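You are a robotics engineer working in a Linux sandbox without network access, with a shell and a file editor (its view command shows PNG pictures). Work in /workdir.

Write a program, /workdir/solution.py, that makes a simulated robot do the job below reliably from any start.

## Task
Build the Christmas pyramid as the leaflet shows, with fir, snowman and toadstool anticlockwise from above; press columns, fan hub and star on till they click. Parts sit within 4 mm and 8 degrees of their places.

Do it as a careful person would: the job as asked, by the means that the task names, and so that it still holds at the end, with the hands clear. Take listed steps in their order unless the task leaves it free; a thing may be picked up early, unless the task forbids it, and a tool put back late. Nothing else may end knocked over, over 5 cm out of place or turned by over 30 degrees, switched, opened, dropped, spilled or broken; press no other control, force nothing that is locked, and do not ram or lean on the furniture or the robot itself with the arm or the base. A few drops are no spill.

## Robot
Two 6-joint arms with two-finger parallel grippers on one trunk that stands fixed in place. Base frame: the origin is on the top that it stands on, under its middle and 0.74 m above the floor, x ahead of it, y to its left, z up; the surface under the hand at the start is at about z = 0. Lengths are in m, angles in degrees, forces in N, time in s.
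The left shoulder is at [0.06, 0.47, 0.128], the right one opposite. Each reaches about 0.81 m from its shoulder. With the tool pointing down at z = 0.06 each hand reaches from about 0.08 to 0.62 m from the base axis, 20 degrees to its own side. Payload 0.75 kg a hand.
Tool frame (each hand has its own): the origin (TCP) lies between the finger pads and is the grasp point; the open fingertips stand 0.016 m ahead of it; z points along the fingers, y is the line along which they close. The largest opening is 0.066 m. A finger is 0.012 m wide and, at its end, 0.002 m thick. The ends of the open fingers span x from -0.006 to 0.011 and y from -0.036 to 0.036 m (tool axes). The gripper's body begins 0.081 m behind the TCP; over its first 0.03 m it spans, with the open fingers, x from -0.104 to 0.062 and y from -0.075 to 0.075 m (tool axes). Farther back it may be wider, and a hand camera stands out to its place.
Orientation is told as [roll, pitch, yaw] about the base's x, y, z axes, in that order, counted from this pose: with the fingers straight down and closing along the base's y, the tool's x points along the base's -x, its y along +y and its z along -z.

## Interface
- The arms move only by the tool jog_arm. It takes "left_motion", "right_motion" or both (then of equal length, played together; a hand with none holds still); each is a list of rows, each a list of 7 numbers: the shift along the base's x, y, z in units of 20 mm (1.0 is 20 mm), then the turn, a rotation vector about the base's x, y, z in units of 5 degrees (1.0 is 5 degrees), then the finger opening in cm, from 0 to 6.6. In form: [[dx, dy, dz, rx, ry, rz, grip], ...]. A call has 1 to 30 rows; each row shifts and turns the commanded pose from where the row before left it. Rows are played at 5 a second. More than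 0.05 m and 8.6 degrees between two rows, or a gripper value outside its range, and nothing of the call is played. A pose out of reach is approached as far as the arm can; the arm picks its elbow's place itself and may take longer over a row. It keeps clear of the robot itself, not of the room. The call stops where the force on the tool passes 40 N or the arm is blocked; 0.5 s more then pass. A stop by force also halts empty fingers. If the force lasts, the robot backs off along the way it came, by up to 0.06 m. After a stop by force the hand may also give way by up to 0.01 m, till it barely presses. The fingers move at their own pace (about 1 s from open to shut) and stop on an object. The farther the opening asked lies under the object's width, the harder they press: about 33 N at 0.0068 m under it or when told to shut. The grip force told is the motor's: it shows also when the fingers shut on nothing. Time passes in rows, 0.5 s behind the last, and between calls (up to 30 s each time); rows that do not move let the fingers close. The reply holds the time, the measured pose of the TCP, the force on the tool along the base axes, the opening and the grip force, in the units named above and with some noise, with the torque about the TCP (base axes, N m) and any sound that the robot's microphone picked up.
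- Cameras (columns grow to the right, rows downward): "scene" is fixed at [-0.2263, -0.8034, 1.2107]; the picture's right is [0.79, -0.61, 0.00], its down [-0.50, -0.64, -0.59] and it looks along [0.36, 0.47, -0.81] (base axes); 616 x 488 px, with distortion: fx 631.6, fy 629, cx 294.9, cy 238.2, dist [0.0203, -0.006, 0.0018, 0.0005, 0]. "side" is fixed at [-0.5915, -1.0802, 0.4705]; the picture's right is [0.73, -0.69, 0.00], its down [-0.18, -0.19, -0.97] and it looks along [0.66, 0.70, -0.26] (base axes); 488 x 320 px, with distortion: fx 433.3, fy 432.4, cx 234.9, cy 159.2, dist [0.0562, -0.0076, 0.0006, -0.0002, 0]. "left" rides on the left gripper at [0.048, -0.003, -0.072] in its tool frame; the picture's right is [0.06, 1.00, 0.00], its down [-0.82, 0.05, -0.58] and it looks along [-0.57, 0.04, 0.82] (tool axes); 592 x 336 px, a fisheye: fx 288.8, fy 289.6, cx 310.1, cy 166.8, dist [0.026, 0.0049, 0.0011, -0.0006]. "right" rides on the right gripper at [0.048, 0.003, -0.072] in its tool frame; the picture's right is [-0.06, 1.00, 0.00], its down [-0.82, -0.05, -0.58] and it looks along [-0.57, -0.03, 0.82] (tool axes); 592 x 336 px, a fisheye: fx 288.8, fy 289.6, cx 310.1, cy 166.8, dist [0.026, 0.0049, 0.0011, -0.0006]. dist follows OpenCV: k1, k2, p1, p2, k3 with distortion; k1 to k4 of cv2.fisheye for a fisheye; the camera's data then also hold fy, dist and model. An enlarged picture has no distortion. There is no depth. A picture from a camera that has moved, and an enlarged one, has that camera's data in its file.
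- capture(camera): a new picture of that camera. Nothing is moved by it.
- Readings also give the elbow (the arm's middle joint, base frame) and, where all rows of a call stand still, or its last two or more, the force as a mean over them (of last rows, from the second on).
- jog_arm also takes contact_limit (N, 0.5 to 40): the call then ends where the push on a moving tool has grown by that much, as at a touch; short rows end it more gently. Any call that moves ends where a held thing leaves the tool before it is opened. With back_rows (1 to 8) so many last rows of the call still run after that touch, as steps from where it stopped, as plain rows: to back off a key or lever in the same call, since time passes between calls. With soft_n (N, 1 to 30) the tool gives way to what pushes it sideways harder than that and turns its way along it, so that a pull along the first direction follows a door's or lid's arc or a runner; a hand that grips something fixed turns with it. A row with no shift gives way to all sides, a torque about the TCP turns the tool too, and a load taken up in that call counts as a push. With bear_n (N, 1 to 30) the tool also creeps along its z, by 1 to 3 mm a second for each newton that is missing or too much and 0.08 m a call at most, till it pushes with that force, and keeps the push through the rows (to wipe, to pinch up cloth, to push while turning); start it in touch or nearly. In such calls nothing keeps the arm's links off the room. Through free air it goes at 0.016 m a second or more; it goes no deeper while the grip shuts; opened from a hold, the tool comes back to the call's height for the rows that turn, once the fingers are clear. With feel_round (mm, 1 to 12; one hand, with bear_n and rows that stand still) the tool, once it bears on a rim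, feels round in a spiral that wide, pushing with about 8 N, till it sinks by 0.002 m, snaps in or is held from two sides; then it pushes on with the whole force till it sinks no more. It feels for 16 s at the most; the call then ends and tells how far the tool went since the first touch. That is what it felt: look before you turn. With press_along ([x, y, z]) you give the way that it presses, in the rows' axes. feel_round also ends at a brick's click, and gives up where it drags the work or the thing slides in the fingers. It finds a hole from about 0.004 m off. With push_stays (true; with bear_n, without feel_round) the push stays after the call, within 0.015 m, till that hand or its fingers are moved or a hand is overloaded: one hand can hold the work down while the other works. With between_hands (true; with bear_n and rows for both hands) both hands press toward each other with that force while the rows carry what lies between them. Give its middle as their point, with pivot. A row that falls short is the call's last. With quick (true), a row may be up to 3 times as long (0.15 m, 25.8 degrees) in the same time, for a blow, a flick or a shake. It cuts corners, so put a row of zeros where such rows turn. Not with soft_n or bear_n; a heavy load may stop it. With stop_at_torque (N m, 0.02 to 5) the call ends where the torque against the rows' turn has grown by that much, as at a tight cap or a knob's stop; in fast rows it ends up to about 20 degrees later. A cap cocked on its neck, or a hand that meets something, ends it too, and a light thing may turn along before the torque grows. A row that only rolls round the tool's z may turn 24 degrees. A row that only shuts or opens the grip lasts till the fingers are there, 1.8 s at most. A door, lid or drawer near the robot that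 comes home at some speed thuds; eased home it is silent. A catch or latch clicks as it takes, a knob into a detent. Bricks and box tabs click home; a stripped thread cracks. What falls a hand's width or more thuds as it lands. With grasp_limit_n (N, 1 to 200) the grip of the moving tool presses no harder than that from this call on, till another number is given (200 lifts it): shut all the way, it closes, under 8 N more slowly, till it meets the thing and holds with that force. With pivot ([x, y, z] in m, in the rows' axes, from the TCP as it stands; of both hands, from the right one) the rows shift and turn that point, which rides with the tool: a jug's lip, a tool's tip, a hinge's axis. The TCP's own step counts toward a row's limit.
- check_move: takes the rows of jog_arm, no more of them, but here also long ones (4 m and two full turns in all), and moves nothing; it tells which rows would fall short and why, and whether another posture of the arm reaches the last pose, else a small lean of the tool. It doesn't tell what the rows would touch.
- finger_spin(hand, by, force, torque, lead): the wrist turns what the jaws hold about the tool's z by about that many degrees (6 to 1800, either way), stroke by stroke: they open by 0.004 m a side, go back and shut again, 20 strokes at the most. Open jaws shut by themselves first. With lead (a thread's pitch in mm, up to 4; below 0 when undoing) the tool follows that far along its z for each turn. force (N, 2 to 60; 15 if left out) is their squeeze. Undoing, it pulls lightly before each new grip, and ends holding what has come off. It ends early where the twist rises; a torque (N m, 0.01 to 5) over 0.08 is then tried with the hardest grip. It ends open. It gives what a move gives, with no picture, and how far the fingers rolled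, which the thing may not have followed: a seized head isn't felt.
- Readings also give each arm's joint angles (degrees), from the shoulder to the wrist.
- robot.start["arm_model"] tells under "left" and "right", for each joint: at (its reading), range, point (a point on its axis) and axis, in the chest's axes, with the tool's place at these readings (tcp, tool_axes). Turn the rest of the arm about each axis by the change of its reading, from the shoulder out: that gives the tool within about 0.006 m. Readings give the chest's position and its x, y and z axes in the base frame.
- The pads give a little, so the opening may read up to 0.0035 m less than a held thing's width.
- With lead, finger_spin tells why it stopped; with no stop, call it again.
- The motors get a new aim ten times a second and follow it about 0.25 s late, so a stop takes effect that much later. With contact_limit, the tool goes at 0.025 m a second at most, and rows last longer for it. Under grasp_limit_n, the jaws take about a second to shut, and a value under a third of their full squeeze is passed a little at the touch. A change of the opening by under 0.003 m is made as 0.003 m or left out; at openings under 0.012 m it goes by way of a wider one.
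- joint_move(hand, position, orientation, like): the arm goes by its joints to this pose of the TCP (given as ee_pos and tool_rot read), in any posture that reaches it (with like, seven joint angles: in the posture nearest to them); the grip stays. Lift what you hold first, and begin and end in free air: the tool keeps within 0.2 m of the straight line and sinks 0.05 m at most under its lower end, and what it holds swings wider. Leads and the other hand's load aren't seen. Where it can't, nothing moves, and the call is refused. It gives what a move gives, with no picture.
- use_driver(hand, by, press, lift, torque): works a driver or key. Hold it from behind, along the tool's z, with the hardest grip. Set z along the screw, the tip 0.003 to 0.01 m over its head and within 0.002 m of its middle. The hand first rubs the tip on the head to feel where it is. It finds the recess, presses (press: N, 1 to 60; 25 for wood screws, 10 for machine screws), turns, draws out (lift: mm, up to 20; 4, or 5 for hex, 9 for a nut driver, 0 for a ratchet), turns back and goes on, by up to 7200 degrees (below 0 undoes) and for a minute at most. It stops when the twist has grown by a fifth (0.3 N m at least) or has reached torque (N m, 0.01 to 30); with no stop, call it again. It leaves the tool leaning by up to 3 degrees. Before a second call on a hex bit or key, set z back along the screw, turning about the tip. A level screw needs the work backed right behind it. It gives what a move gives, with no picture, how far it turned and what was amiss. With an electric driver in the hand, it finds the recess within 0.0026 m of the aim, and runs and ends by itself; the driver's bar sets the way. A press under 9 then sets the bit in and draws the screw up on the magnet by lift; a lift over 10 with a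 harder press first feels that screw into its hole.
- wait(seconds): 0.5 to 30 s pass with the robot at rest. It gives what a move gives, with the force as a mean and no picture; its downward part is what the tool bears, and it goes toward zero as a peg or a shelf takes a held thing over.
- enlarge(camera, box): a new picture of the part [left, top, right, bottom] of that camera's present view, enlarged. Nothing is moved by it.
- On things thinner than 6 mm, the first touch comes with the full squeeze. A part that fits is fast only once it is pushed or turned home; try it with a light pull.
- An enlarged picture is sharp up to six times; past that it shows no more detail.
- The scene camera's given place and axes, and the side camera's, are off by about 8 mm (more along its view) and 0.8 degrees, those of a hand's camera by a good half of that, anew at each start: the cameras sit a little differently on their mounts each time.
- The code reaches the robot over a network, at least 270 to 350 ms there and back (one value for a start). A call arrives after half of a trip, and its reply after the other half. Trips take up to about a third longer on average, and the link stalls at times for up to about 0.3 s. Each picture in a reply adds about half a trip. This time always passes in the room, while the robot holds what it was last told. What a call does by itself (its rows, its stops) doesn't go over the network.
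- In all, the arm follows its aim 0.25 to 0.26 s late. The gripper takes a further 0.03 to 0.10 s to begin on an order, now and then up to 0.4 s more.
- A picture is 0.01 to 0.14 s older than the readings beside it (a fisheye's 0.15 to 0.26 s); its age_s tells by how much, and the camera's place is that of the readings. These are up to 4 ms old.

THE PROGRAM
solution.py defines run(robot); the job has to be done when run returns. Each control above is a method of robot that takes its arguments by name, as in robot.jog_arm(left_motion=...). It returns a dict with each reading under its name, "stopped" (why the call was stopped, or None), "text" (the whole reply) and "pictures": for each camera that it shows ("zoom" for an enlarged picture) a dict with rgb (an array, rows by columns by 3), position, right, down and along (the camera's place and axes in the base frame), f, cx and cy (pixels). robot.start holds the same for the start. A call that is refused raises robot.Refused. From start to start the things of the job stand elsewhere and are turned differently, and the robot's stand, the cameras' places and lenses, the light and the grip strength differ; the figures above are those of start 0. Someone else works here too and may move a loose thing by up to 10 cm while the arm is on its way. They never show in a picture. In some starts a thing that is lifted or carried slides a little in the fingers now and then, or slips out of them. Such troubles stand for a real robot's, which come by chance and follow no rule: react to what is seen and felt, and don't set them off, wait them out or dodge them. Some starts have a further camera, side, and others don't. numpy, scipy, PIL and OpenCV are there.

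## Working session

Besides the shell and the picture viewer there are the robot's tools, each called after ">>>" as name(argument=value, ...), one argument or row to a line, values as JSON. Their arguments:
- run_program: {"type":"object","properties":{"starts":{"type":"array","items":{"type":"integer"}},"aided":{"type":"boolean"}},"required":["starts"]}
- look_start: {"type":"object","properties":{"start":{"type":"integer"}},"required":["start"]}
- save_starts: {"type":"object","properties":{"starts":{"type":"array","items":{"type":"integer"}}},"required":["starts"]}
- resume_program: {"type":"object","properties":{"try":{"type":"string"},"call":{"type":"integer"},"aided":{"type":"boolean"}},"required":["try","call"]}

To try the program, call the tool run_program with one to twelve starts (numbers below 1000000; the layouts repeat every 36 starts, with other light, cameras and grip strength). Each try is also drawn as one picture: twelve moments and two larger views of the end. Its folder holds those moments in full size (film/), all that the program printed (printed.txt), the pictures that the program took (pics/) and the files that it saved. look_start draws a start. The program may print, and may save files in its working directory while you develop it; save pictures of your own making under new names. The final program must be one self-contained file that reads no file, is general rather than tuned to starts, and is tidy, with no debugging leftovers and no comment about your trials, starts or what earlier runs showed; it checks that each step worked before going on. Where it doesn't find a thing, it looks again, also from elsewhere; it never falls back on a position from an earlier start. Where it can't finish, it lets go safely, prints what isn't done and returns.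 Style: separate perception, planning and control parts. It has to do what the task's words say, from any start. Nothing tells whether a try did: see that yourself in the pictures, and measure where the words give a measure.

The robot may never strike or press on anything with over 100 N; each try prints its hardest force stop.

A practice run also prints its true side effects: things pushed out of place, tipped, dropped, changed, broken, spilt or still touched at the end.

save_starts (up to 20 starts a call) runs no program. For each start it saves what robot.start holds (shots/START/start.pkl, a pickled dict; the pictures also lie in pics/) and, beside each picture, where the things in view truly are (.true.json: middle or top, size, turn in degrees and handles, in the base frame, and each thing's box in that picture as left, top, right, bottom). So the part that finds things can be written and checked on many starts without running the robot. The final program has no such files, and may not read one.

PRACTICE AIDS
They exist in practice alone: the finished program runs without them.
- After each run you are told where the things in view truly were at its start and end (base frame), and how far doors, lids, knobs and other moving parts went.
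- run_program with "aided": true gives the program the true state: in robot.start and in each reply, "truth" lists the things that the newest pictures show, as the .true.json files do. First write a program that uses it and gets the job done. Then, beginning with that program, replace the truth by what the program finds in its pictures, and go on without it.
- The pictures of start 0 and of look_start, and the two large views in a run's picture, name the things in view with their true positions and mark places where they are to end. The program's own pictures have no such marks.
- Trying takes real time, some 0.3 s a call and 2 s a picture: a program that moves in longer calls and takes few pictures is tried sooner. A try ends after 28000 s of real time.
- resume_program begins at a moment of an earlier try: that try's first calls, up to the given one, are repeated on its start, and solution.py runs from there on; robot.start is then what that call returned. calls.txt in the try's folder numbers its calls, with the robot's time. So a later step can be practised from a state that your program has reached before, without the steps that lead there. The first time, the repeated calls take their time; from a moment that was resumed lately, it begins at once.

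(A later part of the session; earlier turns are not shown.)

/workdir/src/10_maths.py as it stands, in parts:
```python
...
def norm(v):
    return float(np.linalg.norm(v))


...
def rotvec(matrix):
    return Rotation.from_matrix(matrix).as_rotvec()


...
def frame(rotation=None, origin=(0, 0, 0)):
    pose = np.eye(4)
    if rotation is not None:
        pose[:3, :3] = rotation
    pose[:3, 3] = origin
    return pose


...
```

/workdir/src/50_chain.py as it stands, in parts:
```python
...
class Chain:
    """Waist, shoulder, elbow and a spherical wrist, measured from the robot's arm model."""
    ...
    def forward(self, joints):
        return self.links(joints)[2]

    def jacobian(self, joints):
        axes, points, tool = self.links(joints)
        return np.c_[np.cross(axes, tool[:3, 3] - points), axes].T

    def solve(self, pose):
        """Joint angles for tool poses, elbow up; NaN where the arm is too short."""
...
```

View /tmp/a.png

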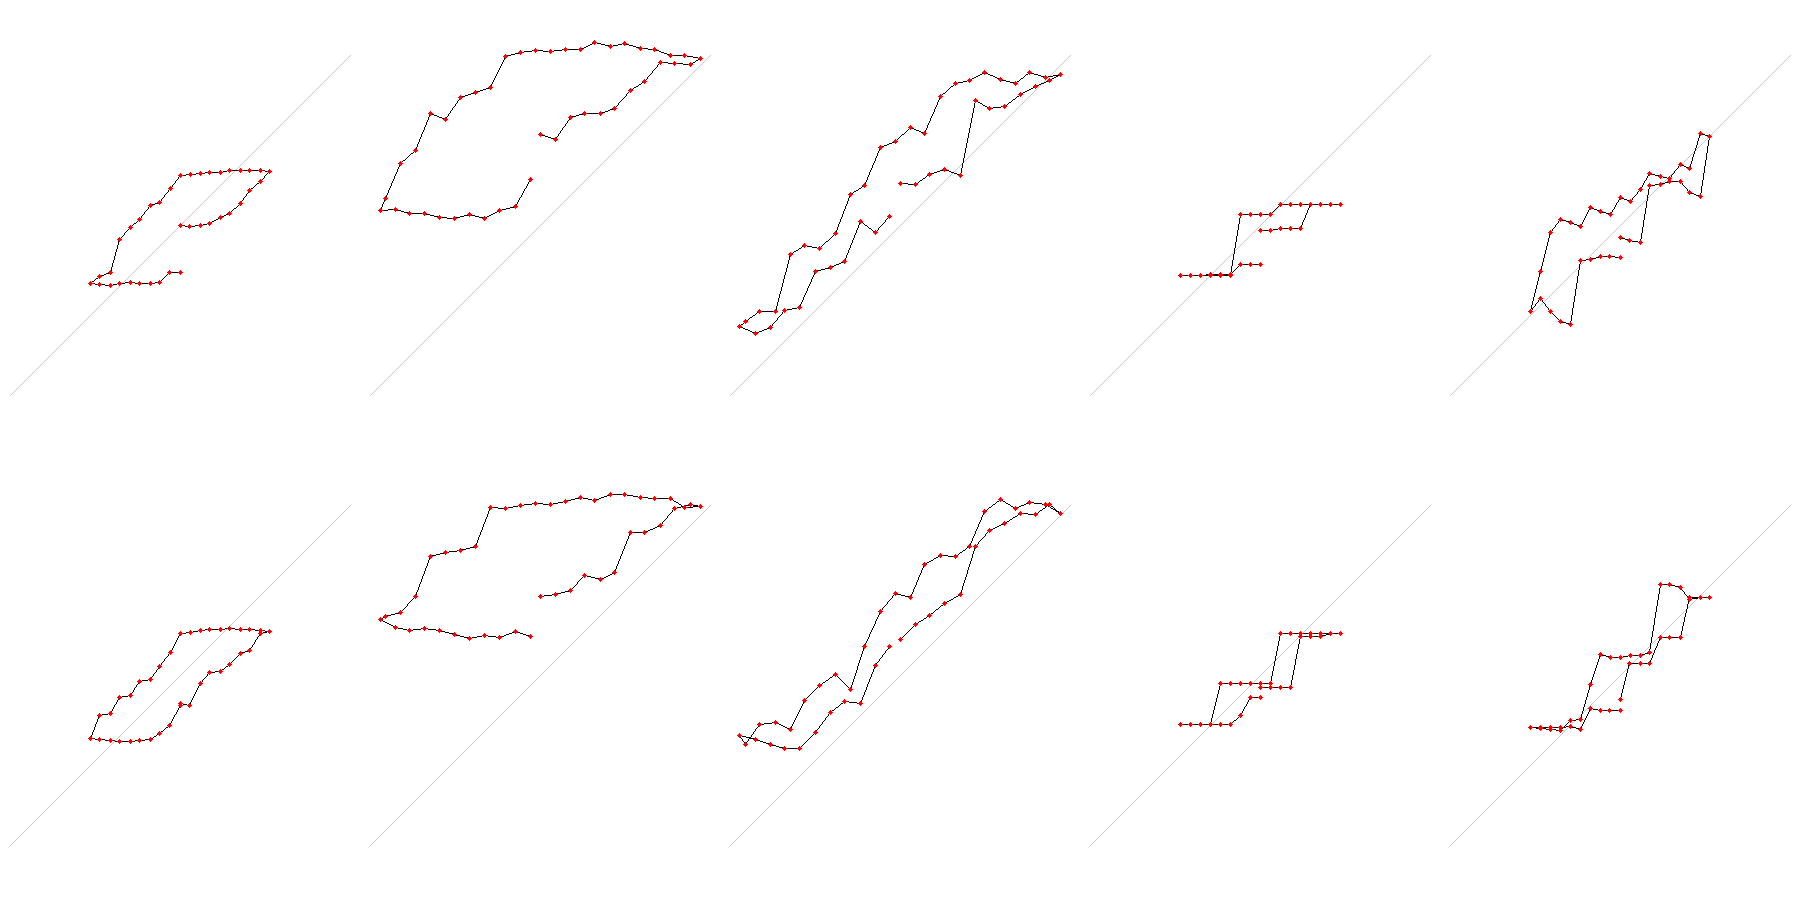

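```bash
cd /workdir/dev; python - <<'E'
from ex import *
s0=pickle.load(open('/workdir/shots/0/start.pkl','rb')); ch=Chain(s0['arm_model']['right'],np.array([0,0,0.128]))
for st in (0,3):
    L=[e for e in pickle.load(open(f'/workdir/runs/010_start{st}/log.pkl','rb')) if e['name']=='ramp']
    for thr in (0,0.3,0.4,0.45,0.5,0.55,0.6,0.7):
        R=None;A=[];b=[]
        for e in L:
            T=ch.forward(e['c'])
            if R is None or norm(rotvec(T[:3,:3]@R.T))>thr*DEG: R=T[:3,:3]
            c=ch.solve(frame(R,T[:3,3])); Ji=np.linalg.inv(ch.jacobian(e['q']).T)[:3]
            A.append(np.c_[Ji[:,:5]*(c-e['q'])[:5],np.eye(3)]); b.append(e['f'])
        A=np.vstack(A); b=np.ravel(b); x=np.linalg.lstsq(A,b,rcond=None)[0]; print(st,thr,x.round(1),(A@x-b).reshape(-1,3).std(0))
    print([ (round(e['c'][3]/DEG,2),e['ja'][4]) for e in L if e['j']==3])
    print([ (round(e['c'][4]/DEG,2),e['ja'][1],e['ja'][3],e['ja'][5]) for e in L if e['j']==4])
E
```

```text
0 0 [ -37.1  -98.9  -78.7 -309.8  191.    -1.3   -2.1    3. ] [1.607 2.458 1.542]
0 0.3 [ -35.9  -99.2  -75.7 -377.2  184.    -1.4   -2.3    2.9] [1.648 2.509 1.659]
0 0.4 [ -36.5 -103.8  -75.3 -279.9  162.9   -1.6   -2.6    2.9] [1.678 2.562 1.647]
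0 0.45 [ -34.9  -96.6  -64.3 -521.   140.7   -1.7   -2.7    2.6] [1.772 2.725 1.811]
0 0.5 [ -34.3 -101.7  -63.7 -611.1  131.4   -1.9   -3.1    2.5] [1.775 2.725 1.762]
0 0.55 [ -35.7  -94.5  -58.1 -320.9  124.9   -1.8   -2.9    2.3] [1.831 2.819 1.871]
0 0.6 [ -34.3  -89.8  -53.1 -585.4  110.8   -1.8   -2.9    2.1] [1.87  2.885 1.868]
0 0.7 [ -34.8  -81.   -44.9 -600.9   87.9   -1.8   -2.8    1.8] [1.924 2.99  1.838]
[(np.float64(0.0), 0.0), (np.float64(0.1), 0.0), (np.float64(0.2), 0.0), (np.float64(0.3), 0.0), (np.float64(0.4), 0.0), (np.float64(0.5), 0.2), (np.float64(0.6), 0.2), (np.float64(0.7), 0.2), (np.float64(0.8), 0.2), (np.float64(0.7), 0.2), (np.float64(0.6), 0.2), (np.float64(0.5), 0.3), (np.float64(0.4), 0.3), (np.float64(0.3), 0.3), (np.float64(0.2), 0.3), (np.float64(0.1), 0.1), (np.float64(0.0), 0.1), (np.float64(-0.1), 0.1), (np.float64(-0.2), 0.1), (np.float64(-0.3), -0.5), (np.float64(-0.4), -0.5), (np.float64(-0.5), -0.5), (np.float64(-0.6), -0.5), (np.float64(-0.7), -0.5), (np.float64(-0.8), -0.5), (np.float64(-0.7), -0.5), (np.float64(-0.6), -0.5), (np.float64(-0.5), -0.5), (np.float64(-0.4), -0.5), (np.float64(-0.3), -0.5), (np.float64(-0.2), -0.3), (np.float64(-0.1), -0.3), (np.float64(-0.0), -0.3)]
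[(np.float64(85.41), 29.4, 66.8, 85.4), (np.float64(85.51), 29.4, 66.8, 85.4), (np.float64(85.61), 29.4, 66.8, 85.4), (np.float64(85.71), 29.4, 66.8, 85.9), (np.float64(85.81), 29.4, 66.8, 85.9), (np.float64(85.91), 29.4, 66.8, 85.9), (np.float64(86.01), 29.4, 66.8, 85.9), (np.float64(86.11), 29.4, 66.9, 85.7), (np.float64(86.21), 29.4, 67.0, 85.7), (np.float64(86.31), 29.4, 67.0, 86.4), (np.float64(86.21), 29.4, 66.9, 86.4), (np.float64(86.11), 29.4, 66.9, 86.1), (np.float64(86.01), 29.4, 66.9, 86.0), (np.float64(85.91), 29.4, 66.9, 86.0), (np.float64(85.81), 29.4, 66.9, 86.0), (np.float64(85.71), 29.4, 66.9, 86.0), (np.float64(85.61), 29.4, 66.9, 85.8), (np.float64(85.51), 29.4, 66.8, 85.8), (np.float64(85.41), 29.4, 66.8, 85.8), (np.float64(85.31), 29.4, 66.8, 85.6), (np.float64(85.21), 29.4, 66.8, 85.6), (np.float64(85.11), 29.4, 66.7, 85.6), (np.float64(85.01), 29.4, 66.7, 85.5), (np.float64(84.91), 29.4, 66.7, 85.5), (np.float64(84.81), 29.4, 66.7, 85.5), (np.float64(84.71), 29.4, 66.6, 85.5), (np.float64(84.61), 29.4, 66.6, 85.0), (np.float64(84.51), 29.4, 66.6, 84.7), (np.float64(84.61), 29.4, 66.6, 84.7), (np.float64(84.71), 29.4, 66.6, 84.6), (np.float64(84.81), 29.4, 66.8, 84.5), (np.float64(84.91), 29.4, 66.8, 84.5), (np.float64(85.01), 29.4, 66.8, 85.1), (np.float64(85.11), 29.4, 66.8, 85.1), (np.float64(85.21), 29.4, 66.8, 85.1), (np.float64(85.31), 29.4, 66.8, 85.1), (np.float64(85.41), 29.4, 66.8, 85.1)]
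3 0 [ -41.9  -69.3  -82.2 -604.9  209.4   -0.3   -0.4    2.3] [1.391 2.227 1.442]
3 0.3 [ -42.8  -68.2  -82.5 -443.9  170.8   -0.2   -0.3    2.3] [1.47  2.383 1.564]
3 0.4 [ -42.   -65.   -71.9 -672.8  146.3   -0.5   -0.7    2.1] [1.547 2.499 1.649]
3 0.45 [ -40.9  -65.3  -64.3 -823.1  131.4   -0.7   -1.1    1.9] [1.605 2.571 1.703]
3 0.5 [ -40.6  -65.6  -61.2 -908.4  124.3   -0.8   -1.2    1.8] [1.631 2.599 1.717]
3 0.55 [ -41.5  -65.4  -54.6 -755.2  105.    -1.    -1.5    1.7] [1.671 2.667 1.698]
3 0.6 [ -41.5  -59.8  -51.6 -815.   104.6   -0.9   -1.4    1.7] [1.681 2.717 1.742]
3 0.7 [ -43.3  -59.2  -45.  -481.8   81.2   -1.    -1.6    1.4] [1.717 2.772 1.671]
[(np.float64(0.0), -0.1), (np.float64(0.1), -0.1), (np.float64(0.2), -0.1), (np.float64(0.3), -0.1), (np.float64(0.4), 0.4), (np.float64(0.5), 0.4), (np.float64(0.6), 0.4), (np.float64(0.7), 0.4), (np.float64(0.8), 0.4), (np.float64(0.7), 0.4), (np.float64(0.6), 0.4), (np.float64(0.5), 0.4), (np.float64(0.4), 0.4), (np.float64(0.3), 0.4), (np.float64(0.2), 0.4), (np.float64(0.1), -0.1), (np.float64(0.0), -0.1), (np.float64(-0.1), -0.1), (np.float64(-0.2), -0.1), (np.float64(-0.3), -0.1), (np.float64(-0.4), -0.1), (np.float64(-0.5), -0.5), (np.float64(-0.6), -0.5), (np.float64(-0.7), -0.5), (np.float64(-0.8), -0.5), (np.float64(-0.7), -0.5), (np.float64(-0.6), -0.5), (np.float64(-0.5), -0.5), (np.float64(-0.4), -0.5), (np.float64(-0.3), -0.5), (np.float64(-0.2), -0.4), (np.float64(-0.1), -0.2), (np.float64(-0.0), -0.2)]
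[(np.float64(85.43), 29.4, 66.6, 85.3), (np.float64(85.53), 29.4, 66.7, 85.6), (np.float64(85.63), 29.4, 66.6, 85.6), (np.float64(85.73), 29.4, 66.7, 85.6), (np.float64(85.83), 29.4, 66.7, 85.9), (np.float64(85.93), 29.4, 66.6, 85.9), (np.float64(86.03), 29.4, 66.7, 85.9), (np.float64(86.13), 29.4, 66.7, 86.2), (np.float64(86.23), 29.4, 66.6, 86.2), (np.float64(86.33), 29.4, 66.7, 86.2), (np.float64(86.23), 29.4, 66.7, 86.2), (np.float64(86.13), 29.4, 66.7, 86.2), (np.float64(86.03), 29.4, 66.7, 86.4), (np.float64(85.93), 29.4, 66.6, 86.4), (np.float64(85.83), 29.4, 66.6, 86.4), (np.float64(85.73), 29.4, 66.6, 85.7), (np.float64(85.63), 29.4, 66.6, 85.6), (np.float64(85.53), 29.4, 66.6, 85.6), (np.float64(85.43), 29.4, 66.6, 85.6), (np.float64(85.33), 29.4, 66.6, 85.6), (np.float64(85.23), 29.4, 66.6, 85.6), (np.float64(85.13), 29.4, 66.6, 85.4), (np.float64(85.03), 29.4, 66.6, 85.1), (np.float64(84.93), 29.4, 66.6, 85.1), (np.float64(84.83), 29.4, 66.6, 85.0), (np.float64(84.73), 29.4, 66.6, 85.0), (np.float64(84.63), 29.4, 66.6, 85.0), (np.float64(84.53), 29.4, 66.6, 85.0), (np.float64(84.63), 29.4, 66.6, 85.0), (np.float64(84.73), 29.4, 66.6, 85.0), (np.float64(84.83), 29.4, 66.6, 84.9), (np.float64(84.93), 29.4, 66.6, 84.9), (np.float64(85.03), 29.4, 66.6, 84.9), (np.float64(85.13), 29.4, 66.7, 85.2), (np.float64(85.23), 29.4, 66.7, 85.2), (np.float64(85.33), 29.4, 66.7, 85.2), (np.float64(85.43), 29.4, 66.7, 85.2)]
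```

```bash
cd /workdir; ls; ls src dev runs; wc -l src/* dev/*.py
```

```text
dev
pics
runs
shots
solution.py
src
start0
tools
dev:
__pycache__
base0.py
c1.py
c2.py
c3.py
c4.py
c5.py
cal008.pkl
eng.py
ex.py
f_base.py
f_base2.py
f_finger.py
f_finger2.py
f_lathes.py
f_rest.py
f_vane.py
s0.py
shapefit.py
t1.py
t2.py
t3.py

runs:
002_start0
003_start0
004_start0
005_start0
006_start8
007_start2
008_start0
009_start0
010_start0
010_start3

src:
00_head.py
10_maths.py
20_mesh.py
35_paints.py
40_vision.py
50_chain.py
    8 src/00_head.py
   90 src/10_maths.py
   91 src/20_mesh.py
   16 src/35_paints.py
  255 src/40_vision.py
   74 src/50_chain.py
   90 dev/base0.py
   21 dev/c1.py
   31 dev/c2.py
    9 dev/c3.py
   21 dev/c4.py
   21 dev/c5.py
   27 dev/eng.py
   58 dev/ex.py
   29 dev/f_base.py
   22 dev/f_base2.py
   42 dev/f_finger.py
   29 dev/f_finger2.py
   30 dev/f_lathes.py
   52 dev/f_rest.py
   13 dev/f_vane.py
   32 dev/s0.py
   32 dev/shapefit.py
   10 dev/t1.py
   18 dev/t2.py
    5 dev/t3.py
 1126 total
```

```bash
cd /workdir; cat src/00_head.py src/10_maths.py src/20_mesh.py src/35_paints.py
```

```text
"""Builds the Christmas pyramid with two arms, in the order of the leaflet."""

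from collections import namedtuple

import cv2
import numpy as np
from scipy.spatial.transform import Rotation

# ----------------------------------------------------------------------------
# Geometry
# ----------------------------------------------------------------------------

MM = 0.001
DEG = np.pi / 180
EX, EY, EZ = np.eye(3)
TOOL_DOWN = np.diag([-1.0, 1.0, -1.0])


def unit(v):
    v = np.asarray(v, float)
    return v / (np.linalg.norm(v, axis=-1, keepdims=True) + 1e-12)


def norm(v):
    return float(np.linalg.norm(v))


def wrap(angle, period=2 * np.pi):
    return (angle + period / 2) % period - period / 2


def skew(v):
    return np.array([[0, -v[2], v[1]], [v[2], 0, -v[0]], [-v[1], v[0], 0.0]])


def rot(vector):
    """Rotation matrix of a rotation vector."""
    return cv2.Rodrigues(np.asarray(vector, float))[0]


def rotvec(matrix):
    return Rotation.from_matrix(matrix).as_rotvec()


def turn_between(a, b):
    """The shortest rotation that takes direction a to direction b."""
    a, b = unit(a), unit(b)
    axis = np.cross(a, b)
    if norm(axis) < 1e-9:
        axis = np.cross(a, EX if abs(a[0]) < 0.9 else EY)
    return rot(unit(axis) * np.arccos(np.clip(a @ b, -1, 1)))


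def angle_between(a, b):
    return float(np.arccos(np.clip(unit(a) @ unit(b), -1, 1)))


def frame(rotation=None, origin=(0, 0, 0)):
    pose = np.eye(4)
    if rotation is not None:
        pose[:3, :3] = rotation
    pose[:3, 3] = origin
    return pose


def upright(origin, yaw=0.0):
    return frame(rot(EZ * yaw), origin)


def heading(pose):
    return float(np.arctan2(pose[1, 0], pose[0, 0]))


def inverse(pose):
    return frame(pose[:3, :3].T, -pose[:3, :3].T @ pose[:3, 3])


def apply(pose, points):
    return np.asarray(points, float) @ pose[:3, :3].T + pose[:3, 3]


def shifted(pose, shift):
    return frame(pose[:3, :3], pose[:3, 3] + shift)


def nudged(pose, twist):
    """The pose shifted by twist[:3] and turned about its origin by twist[3:]."""
    return frame(rot(twist[3:]) @ pose[:3, :3], pose[:3, 3] + twist[:3])


def twist_between(start, end):
    return np.r_[end[:3, 3] - start[:3, 3], rotvec(end[:3, :3] @ start[:3, :3].T)]


def polar(radius, angle, z=0.0):
    return np.array([radius * np.cos(angle), radius * np.sin(angle), z])


# ----------------------------------------------------------------------------
# Perception: solid models
# ----------------------------------------------------------------------------

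TABLE, WOOD, PALE, BROWN, GOLD, STEEL, WHITE, RED, GREEN, BLACK, HOLLOW = range(11)


class Mesh:
    """A closed skin lofted over rings (mm); a ring of one point is an apex."""

    def __init__(self, rings, paints, closed=False):
        rings = [np.atleast_2d(np.asarray(ring, float)) for ring in rings]
        count = max(len(ring) for ring in rings)
        first = np.cumsum([0] + [len(ring) for ring in rings])
        index = [first[i] + np.arange(count) % len(ring) for i, ring in enumerate(rings)]
        if closed:
            index.append(index[0])
        faces, paint = [], []
        for low, high, colour in zip(index, index[1:], np.broadcast_to(paints, len(index) - 1)):
            for face in (np.c_[low, np.roll(low, -1), np.roll(high, -1)],
                         np.c_[low, np.roll(high, -1), high]):
                if len(set(face[0])) == 3:
                    faces.append(face)
                    paint.append(np.full(count, colour))
        self.verts = np.vstack(rings) * MM
        self.faces = np.vstack(faces)
        self.paint = np.concatenate(paint)
        a, b, c = self.verts[self.faces.T]
        if np.sum(np.cross(a, b) * c) < 0:
            self.faces = self.faces[:, ::-1]
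            a, c = c, a
        self.normals = unit(np.cross(b - a, c - a))
        self.centre = (self.verts.min(0) + self.verts.max(0)) / 2
        self.radius = np.linalg.norm(self.verts - self.centre, axis=1).max()
        halves = np.sort(np.stack([self.faces, np.roll(self.faces, -1, 1)], 2).reshape(-1, 2), 1)
        order = np.lexsort(halves.T)
        self.edges = halves[order[::2]]
        self.sides = (order // 3).reshape(-1, 2)
        left, right = self.sides.T
        bent = np.sum(self.normals[left] * self.normals[right], 1) < np.cos(33 * DEG)
        self.marked = bent | (self.paint[left] != self.paint[right])

    def facing(self, eye):
        return np.sum(self.normals * (eye - self.verts[self.faces[:, 0]]), 1) > 0

    def visible_edges(self, eye):
        """Vertex pairs of the outline and of the creases that face the eye."""
        left, right = self.facing(eye)[self.sides.T]
        return self.edges[(left != right) | (left & self.marked)]

    def cast(self, eye, rays):
        """Indices of the rays that hit, with the distance and the face of each hit."""
        towards = self.centre - eye
        near = np.flatnonzero(towards @ towards - np.maximum(rays @ towards, 0) ** 2 < self.radius ** 2)
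        front = np.flatnonzero(self.facing(eye)) if len(near) else []
        if len(front) == 0:
            return near[:0], np.zeros(0), near[:0]
        a, b, c = self.verts[self.faces[front].T] - eye
        beams = rays[near].astype(np.float32)
        inside = np.ones((len(near), len(front)), bool)
        for p, q in ((a, b), (b, c), (c, a)):
            inside &= beams @ unit(np.cross(p, q)).astype(np.float32).T <= 0
        ray, face = np.nonzero(inside)
        normal = self.normals[front[face]]
        depth = np.sum(normal * a[face], 1) / np.minimum(np.sum(normal * rays[near[ray]], 1), -1e-9)
        order = np.lexsort((depth, ray))
        nearest = order[np.diff(ray[order], prepend=-1) != 0]
        return near[ray[nearest]], depth[nearest], front[face[nearest]]


def lathe(profile, paints, at=(0, 0, 0), sides=24, closed=False):
    """A turned piece from its (radius, height) profile."""
    angles = np.arange(sides) * 2 * np.pi / sides
    circle = np.c_[np.cos(angles), np.sin(angles), np.zeros(sides)]
    return Mesh([(circle * r if r else 0) + EZ * z + at for r, z in profile], paints, closed)


def loft(rings, paint, place=np.eye(4)):
    """A piece with flat ends over convex rings."""
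    rings = [apply(place, ring) for ring in rings]
    return Mesh([rings[0].mean(0)] + rings + [rings[-1].mean(0)], paint)


def oblong(x0, x1, y0, y1, z):
    return np.array([[x0, y0, z], [x1, y0, z], [x1, y1, z], [x0, y1, z]], float)


def block(x0, x1, y0, y1, z0, z1, paint, place=np.eye(4)):
    return loft([oblong(x0, x1, y0, y1, z0), oblong(x0, x1, y0, y1, z1)], paint, place)


def paint_tones():
    """Mean tone of each paint, and its spread along and across its line of shading."""
    table = {
        TABLE: (-0.10, 0.13, 4.95, 0.06, 0.06, 0.35), WOOD: (0.22, -0.33, 5.0, 0.06, 0.10, 0.4),
        PALE: (0.14, -0.22, 5.1, 0.05, 0.08, 0.4), BROWN: (0.36, -0.25, 4.55, 0.07, 0.08, 0.35),
        GOLD: (0.25, -0.8, 4.9, 0.12, 0.25, 0.45), STEEL: (0.0, 0.02, 4.8, 0.12, 0.15, 0.5),
        WHITE: (0.03, -0.03, 5.3, 0.04, 0.05, 0.25), RED: (1.0, 0.0, 4.3, 0.25, 0.1, 0.4),
        GREEN: (-0.4, -0.3, 4.3, 0.15, 0.12, 0.45), BLACK: (0.0, 0.0, 3.6, 0.07, 0.07, 0.3),
        HOLLOW: (0.25, -0.2, 3.7, 0.2, 0.2, 0.35)}
    return [(np.float32(v[:3]), np.float32(np.diag(1 / np.array(v[3:]))), 0.5 * np.log(np.prod(v[3:])))
            for _, v in sorted(table.items())]


PAINT_TONES = paint_tones()
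```

```bash
cd /workdir; cat src/40_vision.py src/50_chain.py
```

```text
# ----------------------------------------------------------------------------
# Perception: pictures, and the fit of a model's edges to them
# ----------------------------------------------------------------------------

class Lens:
    """Projection of a pinhole, a radially distorted or a fisheye camera."""

    def __init__(self, picture):
        self.focal = np.array([picture["f"], picture.get("fy", picture["f"])], float)
        self.centre = np.array([picture["cx"], picture["cy"]], float)
        self.model = picture.get("model")
        self.dist = picture.get("dist")
        self.size = np.array(picture["rgb"].shape[1::-1])

    def _stretch(self, radius):
        k, square = self.dist, radius * radius
        if self.model == "fisheye":
            return 1 + square * (k[0] + square * (k[1] + square * (k[2] + square * k[3])))
        return 1 + square * (k[0] + square * k[1]) if self.model else np.ones_like(radius)

    def project(self, points):
        points = np.atleast_2d(points)
        aside = np.hypot(points[:, 0], points[:, 1]) + 1e-12
        if self.model == "fisheye":
            radius = np.minimum(np.arctan2(aside, points[:, 2]), 1.8)
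        else:
            radius = np.minimum(aside / np.maximum(points[:, 2], 1e-6), 2.5)
        return points[:, :2] * (radius * self._stretch(radius) / aside)[:, None] * self.focal + self.centre

    def rays(self, pixels):
        flat = (np.atleast_2d(pixels) - self.centre) / self.focal
        seen = np.hypot(flat[:, 0], flat[:, 1]) + 1e-12
        radius = seen
        for _ in range(6 if self.model else 0):
            radius = seen / self._stretch(radius)
        angle = radius if self.model == "fisheye" else np.arctan(radius)
        return np.c_[flat * (np.sin(angle) / seen)[:, None], np.cos(angle)]

    def shows(self, pixels, margin=0):
        return np.all((pixels >= margin) & (pixels <= self.size - 1 - margin), axis=-1)


def told_pose(picture):
    """The camera pose that comes with a picture."""
    u, _, v = np.linalg.svd(np.c_[picture["right"], picture["down"], picture["along"]])
    return frame(u @ v, picture["position"])


def tones(rgb):
    """Per pixel: log red/green, log blue/green and log brightness."""
    logs = np.log(cv2.GaussianBlur(rgb.astype(np.float32), (0, 0), 0.8) + 14)
    return np.dstack([logs[..., 0] - logs[..., 1], logs[..., 2] - logs[..., 1], logs.mean(2)])


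def likeness(tone):
    """How well each tone suits each paint, relative to the paint that suits it best."""
    flat = tone.reshape(-1, 3)
    cost = np.empty((len(PAINT_TONES), len(flat)), np.float32)
    for paint, (mean, whiten, bias) in enumerate(PAINT_TONES):
        cost[paint] = 3 * np.log1p(np.sum(((flat - mean) @ whiten) ** 2, 1) / 6) + bias
    return np.exp(cost.min(0) - cost).reshape((-1,) + tone.shape[:-1])


def sample(image, pixels):
    pixels = pixels.astype(np.float32)
    return cv2.remap(image, pixels[..., 0], pixels[..., 1], cv2.INTER_LINEAR, borderMode=cv2.BORDER_REPLICATE)


class View:
    """A picture with the pose of its camera and the bodies that ride with that camera."""

    def __init__(self, picture, pose, tint=(0, 0, 0), riders=()):
        self.rgb = picture["rgb"]
        self.lens = Lens(picture)
        self.pose = pose
        self.riders = list(riders)
        self.tone = tones(self.rgb) - np.asarray(tint, np.float32)
        self._paints = None

    @property
    def paints(self):
        if self._paints is None:
            self._paints = likeness(self.tone)
        return self._paints

    @property
    def eye(self):
        return self.pose[:3, 3]

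    def project(self, points):
        return self.lens.project(apply(inverse(self.pose), np.atleast_2d(points)))

    def rays(self, pixels):
        return self.lens.rays(pixels) @ self.pose[:3, :3].T

    def on_level(self, pixels, height):
        rays = self.rays(pixels)
        return self.eye + rays * ((height - self.eye[2]) / np.minimum(rays[:, 2:], -0.02))

    def scale(self, point):
        """Pixels per metre at a point."""
        return self.lens.focal[0] / norm(point - self.eye)

    def cast(self, pixels, bodies):
        """Distance, paint, normal and body number of what each pixel would show."""
        rays = self.rays(pixels)
        depth = np.full(len(rays), 9.0)
        paint = np.full(len(rays), TABLE)
        normal = np.zeros((len(rays), 3))
        owner = np.full(len(rays), -1)
        for number, (meshes, pose) in enumerate(bodies):
            eye, beams = apply(inverse(pose), self.eye), rays @ pose[:3, :3]
            for mesh in meshes:
                hit, distance, face = mesh.cast(eye, beams)
                nearer = distance < depth[hit]
                hit, face = hit[nearer], face[nearer]
                depth[hit], paint[hit], owner[hit] = distance[nearer], mesh.paint[face], number
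                normal[hit] = mesh.normals[face] @ pose[:3, :3].T
        return depth, paint, normal, owner


class Outline:
    """Points along the edges that a body would show in a view, with the paints on both sides."""

    def __init__(self, view, meshes, pose, scenery=(), most=450):
        eye = apply(inverse(pose), view.eye)
        ends = np.vstack([mesh.verts[mesh.visible_edges(eye)] for mesh in meshes])
        tips = view.project(apply(pose, ends.reshape(-1, 3))).reshape(-1, 2, 2)
        span = np.clip(tips, -30, view.lens.size + 30)
        length = np.linalg.norm(tips[:, 1] - tips[:, 0], axis=1)
        length *= np.all(np.abs(span[:, 1] - span[:, 0]) + (span[:, 0] == tips[:, 0]) > 0, 1)
        total = np.cumsum(np.minimum(length, 900))
        spacing = max(2.5, total[-1] / most / 1.5)
        marks = np.arange(spacing / 2, total[-1], spacing)
        edge = np.searchsorted(total, marks)
        share = ((total[edge] - marks) / np.minimum(length[edge], 900))[:, None]
        points = ends[edge, 0] * share + ends[edge, 1] * (1 - share)
        world = apply(pose, points)
        pixels = view.project(world)
        along = unit(view.project(apply(pose, points + 1e-4 * unit(ends[edge, 1] - ends[edge, 0]))) - pixels)
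        across = np.c_[-along[:, 1], along[:, 0]]
        bodies = [(meshes, pose)] + list(scenery) + view.riders
        probes = np.vstack([pixels, pixels - 1.6 * across, pixels + 1.6 * across])
        depth, paint, normal, owner = (np.stack(np.split(x, 3)) for x in view.cast(probes, bodies))
        keep = view.lens.shows(pixels, 3) & (depth[0] > np.linalg.norm(world - view.eye, axis=1) - 0.6 * MM)
        keep &= (owner[1] == 0) | (owner[2] == 0)
        self.step = np.abs(depth[1] - depth[2]) > 3 * MM + 8 / view.scale(pose[:3, 3])
        keep &= (paint[1] != paint[2]) | self.step | (np.sum(normal[1] * normal[2], 1) < 0.8)
        self.view, self.step, self.source = view, self.step[keep], (edge[keep], share[keep])
        self.points, self.pixels, self.across = points[keep], pixels[keep], across[keep]
        self.paint, self.own = paint[1:, keep], owner[1:, keep] == 0
        self.plain = self.paint[0] != self.paint[1]

    def __len__(self):
        return len(self.points)

    def _suits(self, pixels, side):
        """Likeness of the pixels (one row a point) to the paint expected on that side."""
        x, y = np.moveaxis(np.clip(np.rint(pixels), 0, self.view.lens.size - 1).astype(int), -1, 0)
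        value = self.view.paints[self.paint[side][:, None], y, x]
        floor = np.where(self.own[side], 0.04, 0.2)[:, None]
        return floor + (1 - floor) * value

    def find_edges(self, reach):
        """Offsets and merits of the likeliest picture edges on the normal of each point."""
        offsets = np.arange(-reach - 2, reach + 3.0)
        line = self.pixels[:, None] + self.across[:, None] * offsets[:, None]
        along = np.c_[self.across[:, 1], -self.across[:, 0]][:, None]
        tone = sum(sample(self.view.tone, line + k * along) for k in (-1.3, 0, 1.3)) / 3
        weights = np.where(self.plain[:, None], [1.0, 1.0, 0.6], [0.3, 0.3, 1.0])[:, None]
        slope = np.linalg.norm((tone[:, 2:] - tone[:, :-2]) * weights, axis=2)
        before, here, after = slope[:, :-2], slope[:, 1:-1], slope[:, 2:]
        peak = (here >= before) & (here > after)
        place = offsets[2:-2] + 0.5 * (after - before) / np.maximum(2 * here - before - after, 1e-6) * peak
        spots = self.pixels[:, None] + self.across[:, None] * place[..., None]
        merit = peak * here ** 2 / (here ** 2 + 0.07 ** 2) * self.view.lens.shows(spots, 2)
        merit *= self._suits(spots - 2.5 * self.across[:, None], 0) * self._suits(spots + 2.5 * self.across[:, None], 1)
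        best = np.argsort(-merit, 1)[:, :8]
        return np.take_along_axis(place, best, 1), np.take_along_axis(merit, best, 1)

    def best_shift(self, reach):
        """The shift in the picture that suits the paints best, and its score."""
        step = max(1.0, reach / 16)
        grid = np.arange(-reach, reach + 0.1, step)
        shifts = np.stack(np.meshgrid(grid, grid), -1).reshape(-1, 2)
        score = np.zeros(len(shifts))
        spots = self.pixels[:, None] + shifts
        for depth in (0.8 * step + 1, 2 * step + 2):
            offset = depth * self.across[:, None]
            score += (self._suits(spots - offset, 0) * self._suits(spots + offset, 1))[self.plain].sum(0)
        score *= (1 - 0.1 * np.sum(shifts ** 2, 1) / reach ** 2) / (2 * max(self.plain.sum(), 1))
        return shifts[score.argmax()], score.max()

    def misfit(self, pose):
        """Offset of each point along its normal at another pose, and its rate with a twist."""
        world = apply(pose, self.points)
        pixels = self.view.project(world)
        rate = np.stack([np.sum((self.view.project(world + 1e-5 * axis) - pixels) * self.across, 1)
                         for axis in np.eye(3)], 1) / 1e-5
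        return np.sum((pixels - self.pixels) * self.across, 1), np.c_[rate, np.cross(world - pose[:3, 3], rate)]


def spread(shift, tilt, spin=None, rise=None):
    """Information matrix of a pose that is known within these limits (m, degrees)."""
    sigma = [shift, shift, shift if rise is None else rise, tilt * DEG, tilt * DEG,
             (tilt if spin is None else spin) * DEG]
    return np.diag(1 / np.square(sigma))


Fit = namedtuple("Fit", "pose information quality count")
NO_FIT = Fit(None, np.zeros((6, 6)), 0.0, 0)


def fit_body(views, meshes, guess, prior, scenery=(), reach=3 * MM, start=None, most=450):
    """Refine the pose of a body till its edges lie on those of the pictures."""
    pose = guess if start is None else start
    for sharpen in (1, 0.35, 0):
        tracks = []
        for view in views:
            outline = Outline(view, meshes, pose, scenery, most)
            if len(outline) >= 8:
                scale = view.scale(apply(pose, outline.points.mean(0)))
                width = float(np.clip(sharpen * reach * scale, 3, 60))
                tracks.append((outline, width, 0.7 + 0.07 * MM * scale, *outline.find_edges(int(width) + 2)))
        if not tracks:
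            return NO_FIT
        for narrow in (0.6, 0.5, 0.4, 0.3, 0.25, 0.2, 0.2):
            information, pull, hits = np.zeros((6, 6)), np.zeros(6), []
            for outline, width, blur, places, merits in tracks:
                offset, rate = outline.misfit(pose)
                sigma = max(narrow * width, blur)
                errors = places - offset[:, None]
                votes = merits * np.exp(-0.5 * (errors / sigma) ** 2)
                weight = 1 / (votes.sum(1) + 0.12) / (4 * sigma ** 2)
                information += rate.T @ (rate * (weight * votes.sum(1))[:, None])
                pull += rate.T @ (weight * (votes * errors).sum(1))
                hit = (merits * np.exp(-0.5 * (errors / (1.5 * blur)) ** 2)).max(1)
                hits.append(np.c_[np.minimum(hit / 0.4, 1), np.where(outline.plain, 1, 0.25)])
            pose = nudged(pose, np.linalg.solve(information + prior, pull - prior @ twist_between(guess, pose)))
    hits = np.vstack(hits)
    return Fit(pose, information, float(np.average(hits[:, 0], weights=hits[:, 1])), len(hits))


def slide_to_match(view, meshes, pose, reach, scenery=(), level=False):
    """Shift a pose across the line of sight (or on its level) to where the paints suit best."""
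    outline = Outline(view, meshes, pose, scenery, most=160)
    if outline.plain.sum() < 8:
        return pose, 0.0
    middle = apply(pose, outline.points.mean(0))
    shift, score = outline.best_shift(max(3.0, reach * view.scale(middle)))
    pixel = view.project(middle) + shift
    moved = view.on_level(pixel, middle[2]) if level else view.eye + view.rays(pixel) * norm(middle - view.eye)
    return shifted(pose, moved[0] - middle), score


# ----------------------------------------------------------------------------
# Planning: the arm's joints
# ----------------------------------------------------------------------------

def about(axis, angles):
    """Rotation matrices about the y (1) or z (2) axis."""
    angles = np.asarray(angles, float)
    i, j = ((2, 0), (0, 1))[axis - 1]
    turn = np.zeros(angles.shape + (3, 3))
    turn[..., axis, axis] = 1
    turn[..., i, i] = turn[..., j, j] = np.cos(angles)
    turn[..., j, i] = np.sin(angles)
    turn[..., i, j] = -np.sin(angles)
    return turn


class Chain:
    """Waist, shoulder, elbow and a spherical wrist, measured from the robot's arm model."""

    AXES = (2, 1, 1, 2, 1, 2)

    def __init__(self, model, chest):
        used = [i for i, axis in enumerate(model["axis"]) if norm(axis) > 0.5]
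        points = np.array(model["point"])[used] + chest
        sense = np.array([1.0 if axis == 1 else np.sign(model["axis"][0][2]) for axis in self.AXES])
        self.limits = np.sort(np.array(model["range"])[used] * DEG * sense[:, None], 1)
        self.shoulder = points[1]
        waist, lift = np.array(model["at"])[used][:2] * DEG * sense[:2]
        self.upper = (points[2] - points[1]) @ about(2, waist) @ about(1, lift) * [1, 0, 1]
        self.fore = norm(points[4] - points[2])
        self.hand = norm(np.array(model["tcp"]) + chest - points[4])

    def links(self, joints):
        """Axes of the joints, the points that they pass through, and the pose of the tool."""
        turn, turns = np.eye(3), []
        for axis, angle in zip(self.AXES, joints):
            turn = turn @ about(axis, angle)
            turns.append(turn)
        elbow = self.shoulder + turns[1] @ self.upper
        wrist = elbow + turns[2][:, 2] * self.fore
        axes = np.array([each[:, axis] for each, axis in zip(turns, self.AXES)])
        points = np.array([self.shoulder, self.shoulder, elbow, wrist, wrist, wrist])
        return axes, points, frame(turn, wrist + turn[:, 2] * self.hand)

    def forward(self, joints):
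        return self.links(joints)[2]

    def jacobian(self, joints):
        axes, points, tool = self.links(joints)
        return np.c_[np.cross(axes, tool[:3, 3] - points), axes].T

    def solve(self, pose):
        """Joint angles for tool poses, elbow up; NaN where the arm is too short."""
        reach = pose[..., :3, 3] - self.hand * pose[..., :3, 2] - self.shoulder
        waist = np.arctan2(reach[..., 1], reach[..., 0])
        length, upper = np.linalg.norm(reach, axis=-1), norm(self.upper)
        slant = np.arctan2(np.hypot(reach[..., 0], reach[..., 1]), reach[..., 2])
        crook = np.arctan2(self.upper[0], self.upper[2])
        with np.errstate(invalid="ignore"):
            lift = slant - crook - np.arccos((upper ** 2 + length ** 2 - self.fore ** 2) / (2 * upper * length))
            bend = crook + np.arccos((length ** 2 - upper ** 2 - self.fore ** 2) / (2 * upper * self.fore))
        rest = np.swapaxes(about(2, waist) @ about(1, lift + bend), -1, -2) @ pose[..., :3, :3]
        return np.stack([waist, lift, bend, np.arctan2(rest[..., 1, 2], rest[..., 0, 2]),
                         np.arccos(np.clip(rest[..., 2, 2], -1, 1)),
                         np.arctan2(rest[..., 2, 1], -rest[..., 2, 0])], -1)

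    def leeway(self, joints):
        """Least distance of any joint from its stop or from a singular posture (radians)."""
        low, high = self.limits.T.copy()
        low[2], low[4] = 16 * DEG, 10 * DEG
        low[3], high[3] = -130 * DEG, 130 * DEG
        return np.nan_to_num(np.minimum(joints - low, high - joints).min(-1), nan=-1.0)
```

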